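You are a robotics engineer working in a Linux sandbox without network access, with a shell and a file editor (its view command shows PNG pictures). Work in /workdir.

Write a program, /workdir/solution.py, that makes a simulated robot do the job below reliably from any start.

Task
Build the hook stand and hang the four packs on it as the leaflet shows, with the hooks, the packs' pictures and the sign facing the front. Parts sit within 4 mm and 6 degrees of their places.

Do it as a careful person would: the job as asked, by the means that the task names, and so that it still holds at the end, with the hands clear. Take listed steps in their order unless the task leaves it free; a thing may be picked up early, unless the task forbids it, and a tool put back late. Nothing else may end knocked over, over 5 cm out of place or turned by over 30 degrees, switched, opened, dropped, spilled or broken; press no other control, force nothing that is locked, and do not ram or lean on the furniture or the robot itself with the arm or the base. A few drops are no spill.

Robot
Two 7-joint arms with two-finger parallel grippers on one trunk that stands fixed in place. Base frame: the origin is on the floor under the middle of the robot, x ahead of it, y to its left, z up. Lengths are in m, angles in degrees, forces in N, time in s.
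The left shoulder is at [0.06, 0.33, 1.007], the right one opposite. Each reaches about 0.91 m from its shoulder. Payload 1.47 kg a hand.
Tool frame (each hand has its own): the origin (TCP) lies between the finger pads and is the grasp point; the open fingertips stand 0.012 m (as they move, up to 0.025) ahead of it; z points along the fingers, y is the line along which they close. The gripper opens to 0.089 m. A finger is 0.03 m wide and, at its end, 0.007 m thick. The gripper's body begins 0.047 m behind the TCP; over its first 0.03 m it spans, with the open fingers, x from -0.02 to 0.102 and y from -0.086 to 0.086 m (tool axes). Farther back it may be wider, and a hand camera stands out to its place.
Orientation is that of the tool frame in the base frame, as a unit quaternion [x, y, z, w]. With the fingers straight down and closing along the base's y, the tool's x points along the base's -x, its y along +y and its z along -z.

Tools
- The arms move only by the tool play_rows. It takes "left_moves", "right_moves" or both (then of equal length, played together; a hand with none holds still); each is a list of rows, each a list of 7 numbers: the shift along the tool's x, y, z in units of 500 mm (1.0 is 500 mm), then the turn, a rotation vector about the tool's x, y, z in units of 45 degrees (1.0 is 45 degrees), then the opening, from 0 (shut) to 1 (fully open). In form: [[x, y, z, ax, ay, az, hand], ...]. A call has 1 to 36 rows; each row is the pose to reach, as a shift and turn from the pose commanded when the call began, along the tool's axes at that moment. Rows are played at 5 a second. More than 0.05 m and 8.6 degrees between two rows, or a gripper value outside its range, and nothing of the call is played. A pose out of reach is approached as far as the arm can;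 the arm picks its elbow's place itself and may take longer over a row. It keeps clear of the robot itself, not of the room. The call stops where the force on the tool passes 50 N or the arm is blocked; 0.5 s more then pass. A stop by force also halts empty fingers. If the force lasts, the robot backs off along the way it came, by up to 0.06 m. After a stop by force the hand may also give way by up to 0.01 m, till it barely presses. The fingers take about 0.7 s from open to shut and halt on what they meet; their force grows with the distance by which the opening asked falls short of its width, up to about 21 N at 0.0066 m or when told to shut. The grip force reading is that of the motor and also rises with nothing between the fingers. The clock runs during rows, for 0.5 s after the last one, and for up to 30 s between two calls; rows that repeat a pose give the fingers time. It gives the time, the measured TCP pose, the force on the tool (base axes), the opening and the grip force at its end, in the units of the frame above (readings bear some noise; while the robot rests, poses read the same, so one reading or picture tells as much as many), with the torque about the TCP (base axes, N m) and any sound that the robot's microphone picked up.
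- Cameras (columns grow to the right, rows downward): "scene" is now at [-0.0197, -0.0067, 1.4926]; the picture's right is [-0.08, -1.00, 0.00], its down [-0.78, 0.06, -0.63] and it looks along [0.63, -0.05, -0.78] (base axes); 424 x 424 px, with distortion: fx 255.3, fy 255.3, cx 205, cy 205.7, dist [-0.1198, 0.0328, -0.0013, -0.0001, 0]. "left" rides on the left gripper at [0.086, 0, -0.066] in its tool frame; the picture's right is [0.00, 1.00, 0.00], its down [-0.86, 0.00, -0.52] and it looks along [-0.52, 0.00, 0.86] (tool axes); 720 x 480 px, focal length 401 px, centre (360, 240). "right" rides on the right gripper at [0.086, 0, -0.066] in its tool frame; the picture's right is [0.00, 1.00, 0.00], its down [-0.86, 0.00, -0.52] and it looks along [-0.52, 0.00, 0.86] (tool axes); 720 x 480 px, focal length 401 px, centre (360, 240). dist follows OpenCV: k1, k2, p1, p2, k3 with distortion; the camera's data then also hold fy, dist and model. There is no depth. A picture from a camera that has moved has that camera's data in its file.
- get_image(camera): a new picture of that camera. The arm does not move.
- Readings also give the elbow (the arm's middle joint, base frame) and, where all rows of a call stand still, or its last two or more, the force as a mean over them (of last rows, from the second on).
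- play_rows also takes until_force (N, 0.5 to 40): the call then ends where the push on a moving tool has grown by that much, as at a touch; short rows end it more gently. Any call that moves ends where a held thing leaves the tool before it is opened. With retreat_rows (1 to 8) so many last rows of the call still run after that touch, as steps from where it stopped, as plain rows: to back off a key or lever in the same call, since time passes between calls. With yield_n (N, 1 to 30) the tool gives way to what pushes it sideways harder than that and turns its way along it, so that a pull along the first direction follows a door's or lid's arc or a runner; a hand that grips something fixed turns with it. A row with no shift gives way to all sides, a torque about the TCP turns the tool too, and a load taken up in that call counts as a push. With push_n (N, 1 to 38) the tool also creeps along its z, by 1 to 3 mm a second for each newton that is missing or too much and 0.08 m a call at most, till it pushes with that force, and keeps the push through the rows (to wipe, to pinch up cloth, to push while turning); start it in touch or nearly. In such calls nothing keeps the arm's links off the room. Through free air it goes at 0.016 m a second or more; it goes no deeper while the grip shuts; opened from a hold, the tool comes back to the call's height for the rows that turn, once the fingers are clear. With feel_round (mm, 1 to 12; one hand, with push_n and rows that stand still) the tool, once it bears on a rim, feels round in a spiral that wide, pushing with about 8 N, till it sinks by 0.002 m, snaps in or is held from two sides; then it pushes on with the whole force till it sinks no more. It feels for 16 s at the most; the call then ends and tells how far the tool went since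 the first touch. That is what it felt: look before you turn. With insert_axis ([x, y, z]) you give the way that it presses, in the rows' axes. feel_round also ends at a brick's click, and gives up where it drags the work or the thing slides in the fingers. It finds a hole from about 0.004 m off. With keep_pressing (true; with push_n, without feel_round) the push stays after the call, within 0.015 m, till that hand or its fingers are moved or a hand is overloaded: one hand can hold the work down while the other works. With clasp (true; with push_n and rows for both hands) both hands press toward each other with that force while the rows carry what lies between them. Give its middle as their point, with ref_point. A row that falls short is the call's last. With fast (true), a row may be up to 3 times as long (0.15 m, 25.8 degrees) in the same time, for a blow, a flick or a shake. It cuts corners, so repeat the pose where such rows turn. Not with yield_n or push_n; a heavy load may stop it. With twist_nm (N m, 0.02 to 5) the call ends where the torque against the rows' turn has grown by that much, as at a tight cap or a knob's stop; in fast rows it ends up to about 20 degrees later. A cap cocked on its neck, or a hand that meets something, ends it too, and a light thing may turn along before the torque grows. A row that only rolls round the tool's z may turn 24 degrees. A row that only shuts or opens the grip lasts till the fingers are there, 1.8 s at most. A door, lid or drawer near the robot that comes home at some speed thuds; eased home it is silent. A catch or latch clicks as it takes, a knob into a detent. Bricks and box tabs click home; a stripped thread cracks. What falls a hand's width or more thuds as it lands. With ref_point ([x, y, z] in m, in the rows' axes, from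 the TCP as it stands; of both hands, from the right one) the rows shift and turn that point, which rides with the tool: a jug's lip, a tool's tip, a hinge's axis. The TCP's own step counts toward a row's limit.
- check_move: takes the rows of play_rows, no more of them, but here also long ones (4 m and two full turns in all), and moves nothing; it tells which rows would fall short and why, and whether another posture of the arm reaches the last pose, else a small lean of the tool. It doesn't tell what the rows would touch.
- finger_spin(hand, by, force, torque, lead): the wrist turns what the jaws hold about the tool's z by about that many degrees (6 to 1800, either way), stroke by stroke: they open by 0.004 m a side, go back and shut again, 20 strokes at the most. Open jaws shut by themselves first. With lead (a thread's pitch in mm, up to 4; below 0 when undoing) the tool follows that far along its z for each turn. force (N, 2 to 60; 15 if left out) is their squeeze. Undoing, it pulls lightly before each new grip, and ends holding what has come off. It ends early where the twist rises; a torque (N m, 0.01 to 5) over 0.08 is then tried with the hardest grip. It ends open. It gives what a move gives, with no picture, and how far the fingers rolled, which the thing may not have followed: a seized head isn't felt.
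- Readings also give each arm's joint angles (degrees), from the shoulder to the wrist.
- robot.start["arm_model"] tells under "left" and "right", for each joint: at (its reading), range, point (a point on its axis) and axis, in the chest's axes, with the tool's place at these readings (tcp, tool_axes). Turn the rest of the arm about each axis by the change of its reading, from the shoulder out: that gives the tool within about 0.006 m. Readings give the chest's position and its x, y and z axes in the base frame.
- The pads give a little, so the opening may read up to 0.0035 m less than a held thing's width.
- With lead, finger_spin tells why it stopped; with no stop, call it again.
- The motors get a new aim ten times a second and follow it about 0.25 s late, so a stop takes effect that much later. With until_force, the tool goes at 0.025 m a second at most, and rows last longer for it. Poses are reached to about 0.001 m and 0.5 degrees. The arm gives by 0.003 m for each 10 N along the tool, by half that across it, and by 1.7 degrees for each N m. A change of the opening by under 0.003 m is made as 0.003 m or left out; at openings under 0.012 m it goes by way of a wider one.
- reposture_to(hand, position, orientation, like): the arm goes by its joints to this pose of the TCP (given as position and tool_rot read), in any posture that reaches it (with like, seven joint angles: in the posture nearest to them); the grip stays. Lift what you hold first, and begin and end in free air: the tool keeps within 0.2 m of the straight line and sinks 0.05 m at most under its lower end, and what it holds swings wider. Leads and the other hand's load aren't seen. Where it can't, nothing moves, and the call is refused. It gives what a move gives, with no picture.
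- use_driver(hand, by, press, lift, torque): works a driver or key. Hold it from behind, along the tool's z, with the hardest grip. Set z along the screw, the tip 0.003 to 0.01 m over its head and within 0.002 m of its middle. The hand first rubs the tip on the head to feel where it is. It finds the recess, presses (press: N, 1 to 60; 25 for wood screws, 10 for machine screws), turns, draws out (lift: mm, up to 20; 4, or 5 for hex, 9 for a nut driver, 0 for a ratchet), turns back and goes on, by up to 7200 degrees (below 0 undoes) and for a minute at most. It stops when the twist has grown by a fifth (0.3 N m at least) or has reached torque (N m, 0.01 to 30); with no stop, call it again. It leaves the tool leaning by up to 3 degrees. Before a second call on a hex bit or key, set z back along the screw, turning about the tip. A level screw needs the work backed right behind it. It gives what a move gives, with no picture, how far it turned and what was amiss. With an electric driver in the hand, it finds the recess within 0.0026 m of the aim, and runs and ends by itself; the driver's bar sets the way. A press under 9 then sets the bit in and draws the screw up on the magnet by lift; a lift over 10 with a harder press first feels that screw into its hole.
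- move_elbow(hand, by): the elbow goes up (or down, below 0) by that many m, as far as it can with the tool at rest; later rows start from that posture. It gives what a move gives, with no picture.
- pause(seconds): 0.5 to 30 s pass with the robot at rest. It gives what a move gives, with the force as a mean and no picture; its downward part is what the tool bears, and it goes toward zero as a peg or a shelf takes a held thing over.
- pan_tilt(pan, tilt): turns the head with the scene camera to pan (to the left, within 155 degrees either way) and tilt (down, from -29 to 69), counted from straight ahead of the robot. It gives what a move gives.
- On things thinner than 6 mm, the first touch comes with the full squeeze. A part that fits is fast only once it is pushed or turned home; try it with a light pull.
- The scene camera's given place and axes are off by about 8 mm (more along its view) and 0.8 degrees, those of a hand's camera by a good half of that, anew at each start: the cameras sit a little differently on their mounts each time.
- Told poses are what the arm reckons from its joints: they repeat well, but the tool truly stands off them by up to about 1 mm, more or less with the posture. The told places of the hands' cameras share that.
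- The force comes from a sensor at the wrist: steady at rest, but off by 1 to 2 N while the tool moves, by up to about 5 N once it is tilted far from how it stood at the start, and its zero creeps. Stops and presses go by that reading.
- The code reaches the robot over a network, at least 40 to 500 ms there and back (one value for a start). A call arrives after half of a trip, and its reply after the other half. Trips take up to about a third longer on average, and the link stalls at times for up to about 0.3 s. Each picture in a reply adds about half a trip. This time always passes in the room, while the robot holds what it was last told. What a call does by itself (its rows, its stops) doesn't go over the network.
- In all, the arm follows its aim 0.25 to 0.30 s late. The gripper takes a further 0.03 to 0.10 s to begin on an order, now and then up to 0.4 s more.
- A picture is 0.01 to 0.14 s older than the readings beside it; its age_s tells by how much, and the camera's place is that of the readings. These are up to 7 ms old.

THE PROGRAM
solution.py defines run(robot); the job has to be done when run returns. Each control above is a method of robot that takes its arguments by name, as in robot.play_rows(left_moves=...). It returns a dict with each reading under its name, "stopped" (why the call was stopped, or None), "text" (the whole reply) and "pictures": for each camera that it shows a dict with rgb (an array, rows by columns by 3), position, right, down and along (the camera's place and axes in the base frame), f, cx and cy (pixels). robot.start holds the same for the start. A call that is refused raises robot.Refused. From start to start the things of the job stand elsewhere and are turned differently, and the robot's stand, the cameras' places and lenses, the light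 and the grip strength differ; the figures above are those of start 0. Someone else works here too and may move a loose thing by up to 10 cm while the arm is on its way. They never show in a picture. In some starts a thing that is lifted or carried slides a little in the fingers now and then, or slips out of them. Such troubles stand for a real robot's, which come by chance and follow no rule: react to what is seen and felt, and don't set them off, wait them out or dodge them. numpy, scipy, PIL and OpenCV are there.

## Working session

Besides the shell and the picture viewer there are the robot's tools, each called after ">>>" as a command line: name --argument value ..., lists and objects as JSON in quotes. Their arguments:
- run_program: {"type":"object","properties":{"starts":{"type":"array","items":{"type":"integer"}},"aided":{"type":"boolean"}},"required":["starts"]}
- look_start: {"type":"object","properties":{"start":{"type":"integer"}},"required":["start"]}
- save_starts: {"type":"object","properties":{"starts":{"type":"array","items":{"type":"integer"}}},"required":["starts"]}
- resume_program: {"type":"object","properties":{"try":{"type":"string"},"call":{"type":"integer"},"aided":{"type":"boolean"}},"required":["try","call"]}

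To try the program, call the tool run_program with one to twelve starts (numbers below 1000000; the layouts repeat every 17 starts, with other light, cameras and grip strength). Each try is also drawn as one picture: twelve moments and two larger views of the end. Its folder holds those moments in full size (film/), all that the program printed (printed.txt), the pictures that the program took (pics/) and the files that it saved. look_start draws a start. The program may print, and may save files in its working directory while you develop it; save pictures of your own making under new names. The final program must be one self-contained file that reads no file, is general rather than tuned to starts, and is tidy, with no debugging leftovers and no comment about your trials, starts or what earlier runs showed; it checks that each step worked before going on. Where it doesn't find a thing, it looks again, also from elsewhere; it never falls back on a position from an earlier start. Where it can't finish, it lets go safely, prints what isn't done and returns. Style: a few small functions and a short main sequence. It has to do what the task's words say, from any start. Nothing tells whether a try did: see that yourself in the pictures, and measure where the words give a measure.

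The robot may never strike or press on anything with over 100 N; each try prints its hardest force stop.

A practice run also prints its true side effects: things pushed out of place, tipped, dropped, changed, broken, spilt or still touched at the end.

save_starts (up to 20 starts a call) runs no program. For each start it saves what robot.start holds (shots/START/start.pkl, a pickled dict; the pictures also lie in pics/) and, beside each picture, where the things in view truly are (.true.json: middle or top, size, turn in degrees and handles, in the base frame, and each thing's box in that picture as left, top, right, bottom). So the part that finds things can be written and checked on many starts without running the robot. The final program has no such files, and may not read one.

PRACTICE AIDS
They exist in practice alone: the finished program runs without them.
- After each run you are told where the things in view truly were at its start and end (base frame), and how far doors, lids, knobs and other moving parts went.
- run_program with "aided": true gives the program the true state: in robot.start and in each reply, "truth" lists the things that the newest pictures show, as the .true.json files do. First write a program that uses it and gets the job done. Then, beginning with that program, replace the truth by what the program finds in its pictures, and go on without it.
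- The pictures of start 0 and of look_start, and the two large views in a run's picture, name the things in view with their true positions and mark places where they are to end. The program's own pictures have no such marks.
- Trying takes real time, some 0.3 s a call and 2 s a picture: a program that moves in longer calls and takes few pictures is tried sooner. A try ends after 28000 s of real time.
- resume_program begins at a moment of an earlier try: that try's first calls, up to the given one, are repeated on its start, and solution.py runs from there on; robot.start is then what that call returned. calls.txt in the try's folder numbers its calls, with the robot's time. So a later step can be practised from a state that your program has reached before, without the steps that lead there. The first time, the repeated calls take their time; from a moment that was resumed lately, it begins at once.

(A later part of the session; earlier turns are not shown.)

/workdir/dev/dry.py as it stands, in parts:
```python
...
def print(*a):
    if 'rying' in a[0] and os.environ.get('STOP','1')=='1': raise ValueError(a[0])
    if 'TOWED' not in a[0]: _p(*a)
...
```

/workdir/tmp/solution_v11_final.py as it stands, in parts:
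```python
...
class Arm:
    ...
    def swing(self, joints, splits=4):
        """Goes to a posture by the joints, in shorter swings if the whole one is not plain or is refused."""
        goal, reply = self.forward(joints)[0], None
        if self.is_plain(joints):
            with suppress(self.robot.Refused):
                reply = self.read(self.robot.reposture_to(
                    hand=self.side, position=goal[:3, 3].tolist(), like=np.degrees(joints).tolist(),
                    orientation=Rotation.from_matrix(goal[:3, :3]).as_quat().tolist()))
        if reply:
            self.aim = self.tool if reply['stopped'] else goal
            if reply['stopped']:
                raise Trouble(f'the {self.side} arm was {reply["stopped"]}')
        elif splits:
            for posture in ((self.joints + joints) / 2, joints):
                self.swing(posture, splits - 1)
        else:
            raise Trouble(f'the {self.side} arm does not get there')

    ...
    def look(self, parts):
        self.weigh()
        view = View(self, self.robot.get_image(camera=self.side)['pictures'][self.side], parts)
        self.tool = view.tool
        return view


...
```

>>> resume_program --try "043_start126" --call 74 --aided true

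```text
start 126: the program ran to its end; ended at 171 s after 2 calls; force stops 0; side effects: hk sign is still touched; picture: runs/048_start126/film.png
truly, at the start (base frame, m): stand base middle [0.673, -0.027, 0.765], turned -145.0 degrees; stand post middle [0.649, 0.325, 0.853], turned -117.0 degrees; stand post middle [0.607, 0.245, 0.853], turned -117.0 degrees; cross bar middle [0.46, -0.124, 0.753], turned -96.0 degrees; display hook middle [0.568, 0.398, 0.78], turned -117.0 degrees; display hook middle [0.546, 0.355, 0.78], turned -117.0 degrees; display hook middle [0.524, 0.313, 0.78], turned -117.0 degrees; display hook middle [0.502, 0.27, 0.78], turned -117.0 degrees; hair tie pack middle [0.531, -0.414, 0.788], turned -143.0 degrees; dental floss pack middle [0.626, -0.219, 0.788], turned -63.0 degrees; plaster pack middle [0.449, -0.35, 0.788], turned -136.0 degrees; lip balm pack middle [0.716, -0.31, 0.788], turned -93.0 degrees; offer sign middle [0.387, -0.09, 0.769], turned -82.0 degrees; parts board middle [0.575, 0.313, 0.765], turned -117.0 degrees
truly, at the end (base frame, m): stand base middle [0.673, -0.027, 0.765], turned -145.0 degrees; cross bar middle [0.46, -0.124, 0.753], turned -96.0 degrees; display hook middle [0.568, 0.398, 0.78], turned -117.0 degrees; display hook middle [0.546, 0.355, 0.78], turned -117.0 degrees; display hook middle [0.524, 0.313, 0.78], turned -117.0 degrees; display hook middle [0.502, 0.27, 0.78], turned -117.0 degrees; hair tie pack middle [0.531, -0.414, 0.788], turned -143.0 degrees; dental floss pack middle [0.626, -0.219, 0.788], turned -63.0 degrees; plaster pack middle [0.449, -0.35, 0.788], turned -136.0 degrees; lip balm pack middle [0.716, -0.31, 0.788], turned -93.0 degrees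; offer sign middle [0.375, 0.193, 0.864], turned -90.0 degrees; parts board middle [0.575, 0.313, 0.765], turned -117.0 degrees
{'stopped': None, 'left_position': [0.3748, 0.1909, 0.8843], 'left_tool_rot': [-0.706, 0.708, 0.001, 0.001], 'left_wrist_force': [0.2, 0.2, -1.2], 'left_ft_torque': [-0.02, 0.03, -0.01], 'left_grip_width': 0.004, 'left_grasp_force': 26.1, 'left_joint angles': [23.6, -17.5, 0.4, 149.4, -0.1, 48.2, -66.2], 'left_elbow': [0.025, 0.345, 1.3019], "left joints allow a turn about the tool's z of": [160.0, -290.0]}
left [('offer sign', [0.375, 0.193, 0.864], -90.0, 0)]
scene [('offer sign', [0.375, 0.193, 0.864], -90.0, 0)]
```

```bash
cd /workdir && cp tmp/solution_v11_final.py solution.py && cat src/2*.py
```

```text
# ---------------------------------------------------------------- seeing

# How far a fit expects a pose to be off: shifts (m), then turns (rad), in the axes that carry it.
ON_TABLE = (0.01, 0.01, 0.0003, 0.001, 0.001, 0.1)
SEATED = (0.001, 0.001, 0.0004, 0.01, 0.01, 0.02)
FALLEN = (0.005, 0.005, 0.002, 0.05, 0.05, 0.1)
UNMOVED = (0.001, 0.001, 0.0002, 0.0005, 0.0005, 0.002)
GRIPPED = (0.0002, 0.0001, 0.0002, 0.002, 0.002, 0.002)
SLID = (0.0006, 0.0002, 0.001, 0.003, 0.02, 0.003)
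FIXED = (1e-6,) * 6
MOUNTED = (0.006,) * 3 + (0.012,) * 3
SWAYING = (0.001,) * 3 + (0.003,) * 3
# Within how many pixels the rounds of a fit look for edges.
NEAR, MEDIUM, FAR = (6, 4, 3, 2.5), (8, 5, 3, 2.5), (16, 10, 6, 4, 3)
ROUND_A_BOX = [0, 1, 3, 2, 0, 4, 5, 1, 5, 7, 3, 7, 6, 2, 6, 4]


def camera_pose(picture):
    axes = np.array([picture['right'], picture['down'], picture['along']]).T
    return pose(Rotation.from_matrix(axes).as_matrix(), picture['position'])


class View:
    """One picture of a hand's camera, with the parts that may hide each other in it."""

    def __init__(self, arm, picture, parts):
        self.arm, self.parts, self.width = arm, parts, arm.width
        self.tool, self.mount = camera_pose(picture) @ inv(arm.told_mount), np.eye(4)
        self.focal, self.centre = picture['f'], np.array([picture['cx'], picture['cy']]) - 0.5
        self.image = cv2.GaussianBlur(np.float32(picture['rgb']), (0, 0), 0.7)

    @property
    def camera(self):
        return self.tool @ self.arm.mount @ self.mount

    @cached_property
    def colours(self):
        """For each of the COLOURS, which pixels may be of it."""
        hsv = cv2.cvtColor(self.image / self.arm.grey, cv2.COLOR_RGB2HSV)
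        hsv[..., 0] = (hsv[..., 0] + 35) % 360 - 35
        return np.array([cv2.inRange(hsv, ranges[::2], ranges[1::2]) > 0 for ranges in COLOURS.values()])

    @cached_property
    def edge_distance(self):
        """For eight directions, each pixel's distance to an edge that faces that way."""
        dx, dy = cv2.Sobel(self.image, -1, 1, 0), cv2.Sobel(self.image, -1, 0, 1)
        facing = np.arctan2(2 * (dx * dy).sum(2), (dx * dx - dy * dy).sum(2)) / 2
        edges = cv2.Canny(np.uint8(self.image), 14, 28, L2gradient=True) > 0
        return np.array([cv2.distanceTransform(np.uint8(~edges | (abs(np.sin(facing - k * np.pi / 8)) > 0.35)),
                                               cv2.DIST_L2, 3) for k in range(8)])

    def carrier(self, part):
        """From the frame that the part's pose is given in to the camera's."""
        return inv(self.arm.mount) if part.holder is self.arm else inv(self.camera) @ part.frame

    def pixels(self, points):
        return points[..., :2] / np.maximum(points[..., 2:], 1e-3) * self.focal + self.centre

    def lookup(self, points):
        """The rows and columns of points in the camera's frame, and which are in the picture."""
        exact = np.rint(self.pixels(points)).astype(int)
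        inside = np.clip(exact, 3, np.array(self.image.shape[1::-1]) - 4)
        return inside[..., 1], inside[..., 0], (inside == exact).all(-1)

    def visible(self, points, blockers):
        """Which points are in the picture and, if any blockers are given, not behind them or the fingers."""
        seen = self.lookup(points)[2]
        solids = [(part.shape.opaque, inv(self.carrier(part) @ part.pose))
                  for part in blockers if part.pose is not None]
        solids += [(hand_boxes(part.holder.width), inv(self.carrier(part)))
                   for part in blockers if part.holder not in (None, self.arm)]
        if blockers:
            solids.append((hand_boxes(self.width + 0.002)[:9] + np.array([-0.5, 0.5]) * MM, self.arm.mount))
        for boxes, frame in solids:
            seen[seen] = ~hidden(boxes, apply(frame, points[seen]), frame[:3, 3])
        return seen

    def model_edges(self, part, blockers, every=1):
        """The part's edge points in sight, in the camera's frame, and their normals in the picture."""
        frame, edges = self.carrier(part) @ part.pose, part.shape.edges[::every]
        points = apply(frame, edges[:, :3])
        side = np.cross(points, edges[:, 3:6] @ frame[:3, :3].T)
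        length = norm(side, axis=1, keepdims=True) + 1e-12
        points = points + edges[:, 6:] * side / length
        seen = self.visible(points, [] if part.shape is PADS else blockers)
        seen &= length[:, 0] > 0.2 * norm(points, axis=1)
        return points[seen], side[seen, :2] / norm(side[seen, :2], axis=1, keepdims=True)

    def model_spots(self, part, blockers):
        frame, spots = self.carrier(part) @ part.pose, part.shape.spots
        points = apply(frame, spots[:, :3])
        toward = -(spots[:, 3:6] @ frame[:3, :3].T * points).sum(1) / norm(points, axis=1)
        seen = self.visible(points, [other for other in blockers if other is not part])
        seen &= (toward > 0.2) | ~spots[:, 3:6].any(1)
        return points[seen], spots[seen, 6].astype(int)

    def unexplained(self, known):
        """Which pixels are near a strong edge that is none of the known parts'."""
        edges = cv2.Canny(np.uint8(self.image), 30, 60, L2gradient=True)
        for part in known:
            for box in part.shape.boxes:
                corners = apply(self.carrier(part) @ part.pose, np.array(list(product(*box))))
                if corners[:, 2].min() > 0.02:
                    cv2.polylines(edges, [np.int32(self.pixels(corners[ROUND_A_BOX]))], False, 0, 7)
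        return cv2.blur(edges, (21, 21)) > 8

    def edge_offsets(self, points, normals, radius):
        """How many pixels along its normal each point is from an edge of the picture (nan: none)."""
        steps = np.arange(-radius - 1, radius + 1.1, 0.5)
        lines = self.pixels(points)[:, None] + normals[:, None] * steps[:, None]
        tangents = normals[:, None, ::-1] * (1, -1)
        a, b, c = (cv2.remap(self.image, np.float32(lines + tangents * k), None, cv2.INTER_CUBIC,
                             borderMode=cv2.BORDER_REPLICATE) for k in (-1.5, 0, 1.5))
        profile = (a + b + c) / 3
        slope = norm(profile[:, 2:] - profile[:, :-2], axis=2)
        before, at, after = slope[:, :-2], slope[:, 1:-1], slope[:, 2:]
        peaks = (at > before) & (at >= after) & (at > 3.5) & (at > norm(c - a, axis=2)[:, 2:-2] / 2)
        offsets = steps[2:-2] + (after - before) / np.maximum(8 * at - 4 * (before + after), 1e-6)
        merit = peaks * np.minimum(at, 4 * radius) * np.exp(-(steps[2:-2] / radius) ** 2)
        return np.where(peaks.any(1), offsets[np.arange(len(points)), merit.argmax(1)], np.nan)


def edge_equations(part, view, radius):
    """The edges' offsets, and how they change as the part and as the camera shift and turn."""
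    points, normals = view.model_edges(part, view.parts)
    offsets = view.edge_offsets(points, normals, radius) if len(points) else np.zeros(0)
    found = np.isfinite(offsets)
    points, normals, depth = points[found], normals[found], points[found, 2:]
    slope = np.c_[normals, -(normals * points[:, :2] / depth).sum(1)] * view.focal / depth
    carrier = view.carrier(part)
    lever = points - apply(carrier, pivot(part))
    by_part = np.c_[slope @ carrier[:3, :3], np.cross(lever, slope) @ carrier[:3, :3]]
    return offsets[found], by_part, -np.c_[slope, np.cross(points, slope)]


def pivot(part):
    return np.array([0, 0, 0.01]) if part.holder else part.pose[:3, 3]


def nudge(step, about=np.zeros(3)):
    return shift(*(about + step[:3])) @ pose(cv2.Rodrigues(step[3:])[0]) @ shift(*-about)


def fit(slack, views, radii=NEAR):
    """Moves the keys of slack (parts, and arms or views for their cameras) till models and pictures agree."""
    slots = {key: slice(6 * k, 6 * k + 6) for k, key in enumerate(slack)}
    scale = np.concatenate(list(slack.values()))
    moved = np.zeros(len(scale))
    for radius in radii:
        blocks = []
        for part, view in product((key for key in slack if isinstance(key, Part)), views):
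            if part.shape is PADS and part.holder is not view.arm:
                continue
            offsets, by_part, by_camera = edge_equations(part, view, radius)
            block = np.zeros((len(offsets), len(scale) + 1))
            block[:, slots[part]], block[:, -1] = by_part, offsets
            for owner in slots.keys() & ({view.arm} if part.holder is view.arm else {view.arm, view}):
                block[:, slots[owner]] = by_camera
            blocks.append(block)
        slopes, offsets = np.vstack(blocks)[:, :-1] * scale, np.vstack(blocks)[:, -1]
        step = np.zeros(len(scale))
        for tolerance in radius * np.geomspace(1, 0.25, 6):
            weights = (1 + ((offsets - slopes @ step) / tolerance) ** 2) ** -2 / (radius / 2) ** 2
            step = np.linalg.solve(slopes.T * weights @ slopes + np.eye(len(scale)),
                                   slopes.T @ (weights * offsets) - moved)
        moved += step
        for key, slot in slots.items():
            if isinstance(key, Part):
                key.pose = nudge((step * scale)[slot], pivot(key)) @ key.pose
            else:
                key.mount = key.mount @ nudge((step * scale)[slot])


def edge_hits(part, view):
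    """For each of the part's edge points in sight, whether the picture has an edge there."""
    points, normals = view.model_edges(part, view.parts)
    if not len(points):
        return []
    return list(abs(view.edge_offsets(points, normals, 2.5)) < np.maximum(1.3, 0.5 * MM * view.focal / points[:, 2]))


def agreement(part, views, share=0.0):
    """From 0 to 1, how well the pictures bear out at least that share of the part's edges, and its colours.

    Colours do not count in the shade of a hand that holds the part.
    """
    edges, spots = [hit for view in views for hit in edge_hits(part, view)], []
    for view in () if part.holder else views:
        points, colours = view.model_spots(part, view.parts)
        spots.extend(view.colours[(colours, *view.lookup(points)[:2])])
    return sum(edges) / max(len(edges), share * len(part.shape.edges), 25) * (sum(spots) + 2) / (len(spots) + 2)


def aligned(view, known):
    """The view, with its camera's pose corrected by the known parts."""
    fit({view: SWAYING, **dict.fromkeys(known, FIXED)}, [view], MEDIUM)
    return view


def others(part, view):
    return [other for other in view.parts if other is not part and other.pose is not None]


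def is_possible(part, where, view):
    """Whether the part, at that pose, is outside all other things."""
    edges = apply(where, part.shape.edges[:, :3])
    return all(box_distance(other.shape.boxes, apply(inv(other.world), edges)).min() > -2.5 * MM
               for other in others(part, view))


def best_fit(part, views, slack, starts, share=0.0):
    """Fits the part from each of the poses, the likeliest first, and keeps the best; gives its agreement."""
    best = 0, part.pose
    for part.pose in starts:
        fit({part: slack}, views, MEDIUM)
        score = agreement(part, views, share)
        if score > best[0] + 0.02 and (slack is not FALLEN or is_possible(part, part.pose, views[0])):
            best = score, part.pose
    part.pose = best[1]
    return best[0]


def rock(part, views, share):
    """Turns a fallen part this way and that for as long as it then fits better; gives its agreement."""
    before, score = 0, best_fit(part, views, FALLEN, [part.pose], share)
    while score > before + 0.04:
        turned = [nudge(np.r_[0, 0, 0, angle * axis], about) @ part.pose for axis in part.pose[:3, :3].T
                  for angle in (0.2, -0.2, 0.4, -0.4) for about in (pivot(part), part.middle)]
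        before, score = score, best_fit(part, views, FALLEN, [part.pose, *turned], share)
    return score


def lead_places(part, view, mask, height, wanted):
    """Wanted places at that height where the part's leading spot may be, in tiles of 10 cm."""
    rays = np.c_[(np.c_[columns, rows] - view.centre) / view.focal, np.ones(len(rows))] @ view.camera[:3, :3].T
    rays = rays[rays[:, 2] < -0.05]
    places = view.camera[:2, 3] + rays[:, :2] * (height - view.camera[2, 3]) / rays[:, 2:]
    cells = np.unique(np.rint(places / 0.004) @ (1, 1j)) * 0.004
    places = np.c_[cells.real, cells.imag, np.full(len(cells), height)]
    places = places[wanted(places)]
    places = places[view.visible(apply(inv(view.camera), places + (0, 0, 0.012)), others(part, view))]
    tiles = np.rint(places[:, :2] / 0.1) @ (1, 1j)
    return [places[tiles == tile] for tile in np.unique(tiles)]


def best_place(part, view, turned, places):
    """Of the places for the leading spot, the one where the part, so turned, looks most likely."""
    part.pose = shift(*(places.mean(0) - apply(turned, part.shape.spots[0, :3]))) @ turned
    points, normals = view.model_edges(part, [part], 1 + len(part.shape.edges) // 150)
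    spots, colours = view.model_spots(part, [])
    if len(points) < 20:
        return 0, part.pose
    moves = ((places - places.mean(0)) @ view.camera[:3, :3])[:, None]
    rows, columns, inside = view.lookup(spots + moves)
    colour = ((view.colours[colours, rows, columns] & inside).sum(1) + 1) / (len(spots) + 1)
    facing = np.rint(np.arctan2(normals[:, 1], normals[:, 0]) * 8 / np.pi).astype(int) % 8
    rows, columns, inside = view.lookup(points + moves)
    miss = view.edge_distance[facing, rows, columns] * points[:, 2] / view.focal
    score = colour * (inside * np.maximum(1 - miss / 0.008, 0)).mean(1)
    return score.max(), shift(*(places[score.argmax()] - places.mean(0))) @ part.pose


def around(middle, reach):
    return lambda places: (abs(places[:, :2] - middle[:2]) < reach).all(1)


def likely_poses(part, view, rests, wanted, swing):
    """Scores and poses of the part at the table's height, the best first; those beside a better one count less."""
    shape, guesses = part.shape, []
    mask = view.colours[int(shape.spots[0, 6])] & (len(rests) == 1 or view.unexplained(others(part, view)))
    for rest in rests:
        step = np.clip(0.8 / norm(np.ptp(apply(rest, shape.edges[:, :3])[:, :2], axis=0)), 4, 12)
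        for places in lead_places(part, view, mask, apply(rest, shape.spots[0, :3])[2], wanted):
            tile = [best_place(part, view, turn('z', yaw) @ rest, places) for yaw in np.arange(-swing, swing, step)]
            guesses += [(score * 0.96 ** rank, where) for rank, (score, where) in enumerate(best_first(tile))]
    return best_first(guesses)


def best_first(guesses):
    return sorted(guesses, key=itemgetter(0), reverse=True)


def raised(part, views, score, where):
    """A guess, moved up the last picture's line of sight till it is possible and the first picture bears it out."""
    spot = apply(where, part.shape.spots[0, :3])
    sight = views[-1].camera[:3, 3] - spot
    lifts = np.outer(np.arange(0, 0.045, 0.002), sight / sight[2])
    too_low = [k for k in range(0, len(lifts), 2) if not is_possible(part, shift(*lifts[k]) @ where, views[0])]
    lifts = lifts[max(too_low, default=0):]
    second, where = best_place(part, views[0], where, spot + lifts[:None if len(views) > 1 else 3])
    return score * second, where


def search(part, views, rests, wanted, swing=180):
    """Puts the part at the wanted place where it agrees best with the pictures; gives the agreement.

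    rests are the ways in which it may lie; each is tried in the last picture at all headings within swing degrees.
    With several rests it is taken for a fallen thing, which may lie on another.
    """
    if len(rests) > 1:
        guesses = [raised(part, views, *guess) for guess in likely_poses(part, views[-1], rests, wanted, swing)[:40]]
        guesses, slack, share = best_first(guesses)[:24], FALLEN, 0.33 * len(views)
    else:
        guesses = likely_poses(part, views[-1], rests, wanted, min(swing, 180 / len(part.shape.twins)))
        guesses, slack, share = guesses[:10], ON_TABLE, 0.33
    poses = [where for _, where in guesses]
    return best_fit(part, views, slack, poses + [where @ turn('z', 180) for where in poses[:2]], share)
```

```bash
cd /workdir && cat > solution.py <<'E'
def run(robot):
    for k in range(2):
        s = robot.play_rows(left_moves=[[0, 0, -0.0275 * k, 0, 0, 0, 0] for k in (1, 2, 3, 4)])
        print({k: s[k] for k in ('t', 'stopped', 'left_position', 'left_grip_width')})
E
ls runs/043_start129/pics/*.png | sed 's/.*\///; s/.png//' | head -60 | tr '\n' ' '
```

```text
000_left 000_right 000_scene 005_left 008_left 012_left 016_left 021_right 025_right 028_right 032_right 036_right 039_right 060_right 064_right 071_left 075_left 080_left 093_left 101_right 117_left 120_left 126_left 135_left 138_right 141_left 144_right 148_left 150_right 155_left 161_left 170_left 173_right 177_left 179_right 183_left 185_right 189_left 194_left 197_left 200_left 204_left 211_left 221_left 224_right 227_left 230_right 234_left 236_right 240_left 247_left 257_left 260_left 264_left 268_left 274_left 284_left 287_left 292_left 296_left 
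```

>>> resume_program --try "043_start126" --call 73 --aided true

```text
start 126: the program ran to its end; ended at 171 s after 2 calls; force stops 0; side effects: hk sign on the floor; picture: runs/049_start126/film.png
truly, at the start (base frame, m): stand base middle [0.673, -0.027, 0.765], turned -145.0 degrees; stand post middle [0.649, 0.325, 0.853], turned -117.0 degrees; stand post middle [0.607, 0.245, 0.853], turned -117.0 degrees; cross bar middle [0.46, -0.124, 0.753], turned -96.0 degrees; display hook middle [0.568, 0.398, 0.78], turned -117.0 degrees; display hook middle [0.546, 0.355, 0.78], turned -117.0 degrees; display hook middle [0.524, 0.313, 0.78], turned -117.0 degrees; display hook middle [0.502, 0.27, 0.78], turned -117.0 degrees; hair tie pack middle [0.531, -0.414, 0.788], turned -143.0 degrees; dental floss pack middle [0.626, -0.219, 0.788], turned -63.0 degrees; plaster pack middle [0.449, -0.35, 0.788], turned -136.0 degrees; lip balm pack middle [0.716, -0.31, 0.788], turned -93.0 degrees; offer sign middle [0.387, -0.09, 0.769], turned -82.0 degrees; parts board middle [0.575, 0.313, 0.765], turned -117.0 degrees
truly, at the end (base frame, m): stand base middle [0.673, -0.027, 0.765], turned -145.0 degrees; cross bar middle [0.46, -0.124, 0.753], turned -96.0 degrees; hair tie pack middle [0.531, -0.414, 0.788], turned -143.0 degrees; dental floss pack middle [0.626, -0.219, 0.788], turned -63.0 degrees; plaster pack middle [0.449, -0.35, 0.788], turned -136.0 degrees; lip balm pack middle [0.716, -0.31, 0.788], turned -93.0 degrees; offer sign middle [0.439, 0.294, 0.009], turned -63.0 degrees; parts board middle [0.575, 0.313, 0.765], turned -117.0 degrees
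{'t': 169.6, 'stopped': 'stopped in row 4 (left hand): the held thing left the tool; the commanded pose is now the measured one', 'left_position': [0.3756, 0.1904, 0.8783], 'left_grip_width': 0.0}
{'t': 171.2, 'stopped': None, 'left_position': [0.3756, 0.1908, 0.9334], 'left_grip_width': 0.0}
```

```bash
cd /workdir && cp tmp/solution_v11_final.py solution.py; awk 'NR>30 && NR<215{printf "%s %d %s;", $1,$2,$4}' runs/043_start129/calls.txt | sed 's/reposture_to/R/g; s/play_rows/P/g; s/get_image/IMG/g; s/[0-9]* [0-9]* pause;//g'
```

```text
32 67 IMG;33 84 P;34 86 R;35 88 R;36 90 R;37 92 R;38 96 P;39 98 P;40 100 P;41 102 R;42 105 R;43 106 P;44 108 P;45 109 R;46 111 R;48 112 IMG;49 115 R;51 116 IMG;52 117 P;53 119 P;54 122 R;55 125 R;57 126 IMG;58 130 R;60 131 IMG;61 145 P;62 147 R;64 148 IMG;65 150 P;66 152 P;67 154 P;68 156 P;69 158 R;70 160 R;71 163 P;72 164 P;73 166 P;75 167 IMG;76 169 P;77 172 R;78 175 R;79 178 R;80 179 R;82 180 IMG;83 181 P;84 185 P;85 186 P;86 195 P;87 197 P;88 198 P;89 200 P;90 201 P;91 204 R;92 207 R;93 209 R;95 211 IMG;96 212 R;98 214 IMG;99 219 P;100 220 R;101 222 R;103 223 IMG;104 224 P;105 227 P;106 228 P;107 231 P;108 232 R;109 234 R;111 235 IMG;112 238 R;114 240 IMG;115 241 P;117 242 IMG;119 244 IMG;120 245 P;121 249 P;123 250 IMG;125 252 IMG;126 254 P;127 255 P;129 257 IMG;130 258 P;131 262 R;132 263 R;133 264 R;135 265 IMG;136 266 P;137 269 P;138 270 P;139 273 P;140 274 R;141 276 R;143 277 IMG;144 280 R;146 282 IMG;147 284 P;149 285 IMG;151 286 IMG;152 287 P;153 291 P;155 292 IMG;157 293 IMG;158 296 P;159 297 P;161 298 IMG;162 301 R;163 303 R;165 304 IMG;166 307 R;168 308 IMG;169 309 R;171 311 IMG;172 317 R;174 318 IMG;175 319 P;176 320 R;177 323 R;178 326 R;179 327 R;181 328 IMG;182 329 P;183 332 P;184 333 P;185 336 P;186 337 R;187 340 R;188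 342 R;190 343 IMG;191 348 R;193 349 IMG;194 352 P;196 353 IMG;198 354 IMG;199 355 P;200 359 P;202 360 IMG;204 362 IMG;205 365 P;206 367 P;208 368 IMG;209 370 P;210 375 R;211 376 R;212 379 R;214 380 IMG;
```

```bash
cd /workdir && cat dev/dry.py; cat dev/dryfall.py; cat dev/inject.py; cat dev/inj.sh dev/res.sh
```

```text
import pickle,sys,time,glob,os
exec(''.join(open(f).read() for f in sorted(glob.glob('/workdir/src/[1-9]*.py'))))
np.set_printoptions(suppress=True,precision=0,linewidth=200)
N={'base':'stand base','board':'parts board','cross bar':'cross bar','sign':'offer sign','red pack':'hair tie pack','green pack':'dental floss pack','yellow pack':'plaster pack','purple pack':'lip balm pack','leaflet':'leaflet'}
def truth(i):
    if i<9:
        T={t['name']:t for r in pickle.load(open(f'/workdir/runs/007_start{i}/survey.pkl','rb')) for t in r['truth']}
    else:
        d=[d for d in sorted(glob.glob(f'/workdir/runs/*_start{i}')) if glob.glob(d+'/v0*.pkl')][0]
        T={t['name']:t for f in sorted(glob.glob(d+'/v*.pkl'))[:10] for t in pickle.load(open(f,'rb'))['truth']}
    return {k:shift(*T[v]['centre'][:2],TABLE)@turn('z',T[v]['yaw']) for k,v in N.items()}
class R: Refused=ValueError
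LOG=[]
def swing(s,q): s.joints=q; s.tool=s.aim=s.forward(q)[0]; LOG.append('.')
Arm.swing=swing
def play(goals,**o):
    for a,g in goals.items():
        q=a.solve(g[-1],a.joints)
        if q is None: LOG.append('UNREACH')
        else: a.joints=q
        a.tool=a.aim=g[-1]; a.width=max(a.opening,W[0])
    return True
W=[0]
Arm.look=lambda s,p:type('V',(),dict(camera=s.tool@s.mount))
Arm.weigh=lambda s:0; check_perch=lambda *a:False; aligned=lambda v,k:v
confirm=refit=track=locate=lambda *a,**k:True; fit=lambda *a:0; search=lambda *a,**k:1; six=terr=lambda *a:''
_reach=reach_for
def reach_for(b,a,p,g):
    W[0]=g.width; T=p.world@g.entry; LOG.append(' %s:%s%.0f'%(p.name.split()[0][:4],a.side[0],np.degrees(np.arccos(min(-T[2,2],1))))+('@%.0f'%(g.tool[0,3]*1000) if p.shape in(BAR,SIGN) else '')); _reach(b,a,p,g)
_sv=side_view
def side_view(*a):
    r=_sv(*a); LOG.append('s' if r else 'NOSIDE'); return r
_pt=plan_towing
def plan_towing(b):
    l,t=_pt(b); LOG.append(' TOW%.1f'%remoteness(outer_reaches(b),b.base.pose)); return l,t
_route=Bench.route
def route(b,a,q):
    try: return _route(b,a,q)
    except Trouble:
        P=b.obstacles(a); _p('NOWAY',np.degrees(a.joints),np.degrees(q),a.tool[:3,3]*1000,a.forward(q)[0][:3,3]*1000,[round(b.room(a,j,P)*1000) for j in (a.joints,q)]); raise
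Bench.route=route
def survey(b):
    B[:]=[b]
    for p in b.parts: p.pose=TR.get(p.name)
    for p,T in zip(b.posts+b.hooks,[shift(x,.06,.012) for x in(.045,-.045)]+[shift(x,-.015,.05)@turn('x',2) for x in(.072,.024,-.024,-.072)]): p.pose,p.support=T,b.board
    B.append(outer_reaches(b))
read_leaflet=lambda b:[b.packs[k] for k in(0,2,1,3)]
B=[]; _p=print
def print(*a):
    if 'rying' in a[0] and os.environ.get('STOP','1')=='1': raise ValueError(a[0])
    if 'TOWED' not in a[0]: _p(*a)
def draw(b,i):
    im=np.full((300,560,3),235,'u1'); L=b.leaflet.pose[:3,3]; px=lambda P:np.int32(np.c_[280-(P[:,1]-L[1])*400,290-(P[:,0]-.3)*400])
    cv2.polylines(im,[px(np.array([(L[0]-.61,L[1]-.7),(L[0]-.61,L[1]+.7)])),px(np.array([(L[0],L[1]-.31),(L[0]-.12,L[1]-.31),(L[0]-.12,L[1]+.31),(L[0],L[1]+.31)]))],False,(0,0,0))
    for a in b.arms: cv2.circle(im,tuple(map(int,px(a.points[:1])[0])),int(.68*400),(200,200,200))
    C=dict(base=(160,130,0),board=(70,130,200),cross=(0,0,0),sign=(0,180,255),red=(0,0,255),green=(0,160,0),yellow=(0,220,220),purple=(200,0,140),post=(90,90,90),hook=(90,90,90))
    for p in b.parts[:-1]:
        c=C[p.name.split()[0]]
        for u in px(apply(p.world,p.shape.skin)): cv2.circle(im,tuple(map(int,u)),1,c,-1)
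    for p in [p for p in b.parts[:-1] if p.name in TR]: cv2.polylines(im,[cv2.convexHull(px(apply(TR[p.name],p.shape.skin)))],True,C[p.name.split()[0]])
    cv2.putText(im,str(i),(5,20),0,.7,(0,0,0),2); cv2.imwrite(f'/workdir/tmp/dry{i}.png',im)
if __name__=='__main__':
  for i in map(int,sys.argv[1:]):
    r=R(); r.start=pickle.load(open(f'/workdir/shots/{i}/start.pkl','rb')); TR=truth(i); t=time.time(); LOG.clear()
    try: run(r)
    except Exception as e: LOG.append(' FAIL '+repr(e))
    _p(i,''.join(LOG),'%.0fs'%(time.time()-t),'remote %.3f'%remoteness(B[1],B[0].base.pose),flush=True)
    draw(B[0],i)
exec(open('/workdir/dev/dry.py').read().split("if __name__")[0])
i=int(sys.argv[1]); KINDS=sys.argv[2].split(','); REP=int(sys.argv[3]); rng=np.random.default_rng(i); _place=place; DONE=set()
def save(b): return [(p.pose,p.holder,p.support) for p in b.parts],[(a.joints,a.tool,a.aim,a.width,a.opening) for a in b.arms]
def load(b,S):
    for p,s in zip(b.parts,S[0]): p.pose,p.holder,p.support=s
    for a,s in zip(b.arms,S[1]): a.joints,a.tool,a.aim,a.width,a.opening=s
def locate(b,p):
    if p.shape is HOOK and not p.support:
        W=p.pose; r=max(p.shape.rests[:1] if W[2,2]>.55 else p.shape.rests[1:3] if abs(W[2,0])>.6 else p.shape.rests,key=lambda r:r[2,:3]@W[2,:3]); M=W@inv(r)
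        T=turn('z',np.degrees(np.arctan2(M[1,0]-M[0,1],M[0,0]+M[1,1])))@r; p.pose=shift(*(p.middle-apply(T,p.shape.middle))[:2])@T; LOG.append('>%d'%[k for k,q in enumerate(p.shape.rests) if q is r][0])
def place(b,p,seat):
    kind=[k for k in('post','bar','hook','pack','sign') if k in p.name][0]
    if kind in KINDS and kind not in DONE and (kind in('bar','sign') or rng.random()<.5 or sum(kind in q.name for q in b.todo)==1):
        DONE.add(kind); S=save(b); a0,a1=p.middle,apply(seat.at(0),p.shape.middle)
        for r,rest in list(enumerate(p.shape.rests))*REP:
            for _ in range(999):
                xy=(a0+(a1-a0)*rng.random()+rng.normal(0,.05,3))[:2]; yaw=rng.integers(360); T=turn('z',yaw)@rest; T=shift(*(xy-apply(T,p.shape.middle)[:2]))@T
                for q in(b.base,b.board):
                    if box_distance(q.shape.boxes[:1],apply(inv(q.pose),np.array([[*xy,TABLE+.001]])))[0]<0: T=shift(z=q.shape.boxes[0,2,1]+.0002)@T
                sk=apply(T,p.shape.skin)
                if b.on_table(sk,0).all() and all(box_distance(q.shape.boxes,apply(inv(q.world),sk)).min()>0 for q in b.parts if q is not p): break
            p.settle(T); LOG.clear(); t=time.time()
            try: _place(b,p,seat); res='ok'
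            except Exception as e: res='FAIL '+str(e)[14:50]; pickle.dump(dict(parts=[(p.name,p.pose,p.holder and p.holder.side,p.support and p.support.name,p.grasp and tuple(p.grasp)) for p in b.parts],arms=[(a.joints,a.tool,a.width,a.opening) for a in b.arms]),open(f'/workdir/tmp/state{i}{kind}{r}.pkl','wb'))
            _p(i,kind,'rest',r,np.int32(xy*1000),yaw,''.join(LOG).replace('.','').replace('sss','').replace(p.name.split()[0][:4]+':',''),res,'%.0fs'%(time.time()-t),flush=True); load(b,S)
        if DONE==set(KINDS): sys.exit()
    _place(b,p,seat)
r=R(); r.start=pickle.load(open(f'/workdir/shots/{i}/start.pkl','rb')); TR=truth(i); run(r)


# ======== drop injection
DROPPED = set(); RNG = np.random.default_rng(int(time.time())); KINDS = open('/workdir/tmp/inject.txt').read().split()
def go(self, arm, goal):
    joints = arm.solve(goal)
    if joints is None: raise Trouble(f'the {arm.side} arm does not reach')
    if arm.is_at(goal): return
    way = self.route(arm, joints)
    for p in self.load(arm):
        if p.name not in DROPPED and any(k.replace('_', ' ') in p.name for k in KINDS):
            DROPPED.add(p.name); Q = [arm.joints] + way; L = np.cumsum([0] + [abs(b - a) @ LEVERS for a, b in zip(Q, Q[1:])]); u = RNG.random(); s = u * L[-1]
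            for q, l in zip(way, L[1:]):
                if l < s: arm.swing(q)
            arm.swing(np.array([np.interp(s, L, c) for c in np.array(Q).T]))
            o = arm.opening; arm.grip(arm.width + .005); arm.robot.pause(seconds=1); arm.grip(o)
            print('DROP', p.name, '%.2f' % u, p.middle * 1000)
            raise Trouble('injected drop')
    for q in way: arm.swing(q)
Bench.go = go
_place = place
def place(b, p, seat):
    if any(s in FAILED for s in seat.supports): return
    try: _place(b, p, seat); print('PLACED', p.name)
    except (Trouble, Lost) as t:
        print('FAILED', p.name, t); FAILED.append(p)
        if p.holder or p.shape in (POST, BAR): raise
        if isinstance(t, Lost): p.settle(shift(0.5, 0, 0))
FAILED = []; LIMIT[0] = 5000
cd /workdir; for d in runs/$1*; do echo "== $d"; grep -E '^DROP|^PLACED|^FAILED|Trying|^Stopped|^END|Error|^RESULT' $d/printed.txt | grep -v 'injected' | sed 's/Trying again: /  T /; s/  */ /g' | cut -c1-${2:-75} | uniq -c | sed 's/^ *1 //; s/^ *//' ; done
cd /workdir; for d in runs/$1*; do echo "== $d"; grep -h 'rying\|RESULT\|^END\|Trouble\|Error\|REFUSED\|not done\|Not done' $d/printed.txt | grep -v raise | cut -c1-250; done
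```

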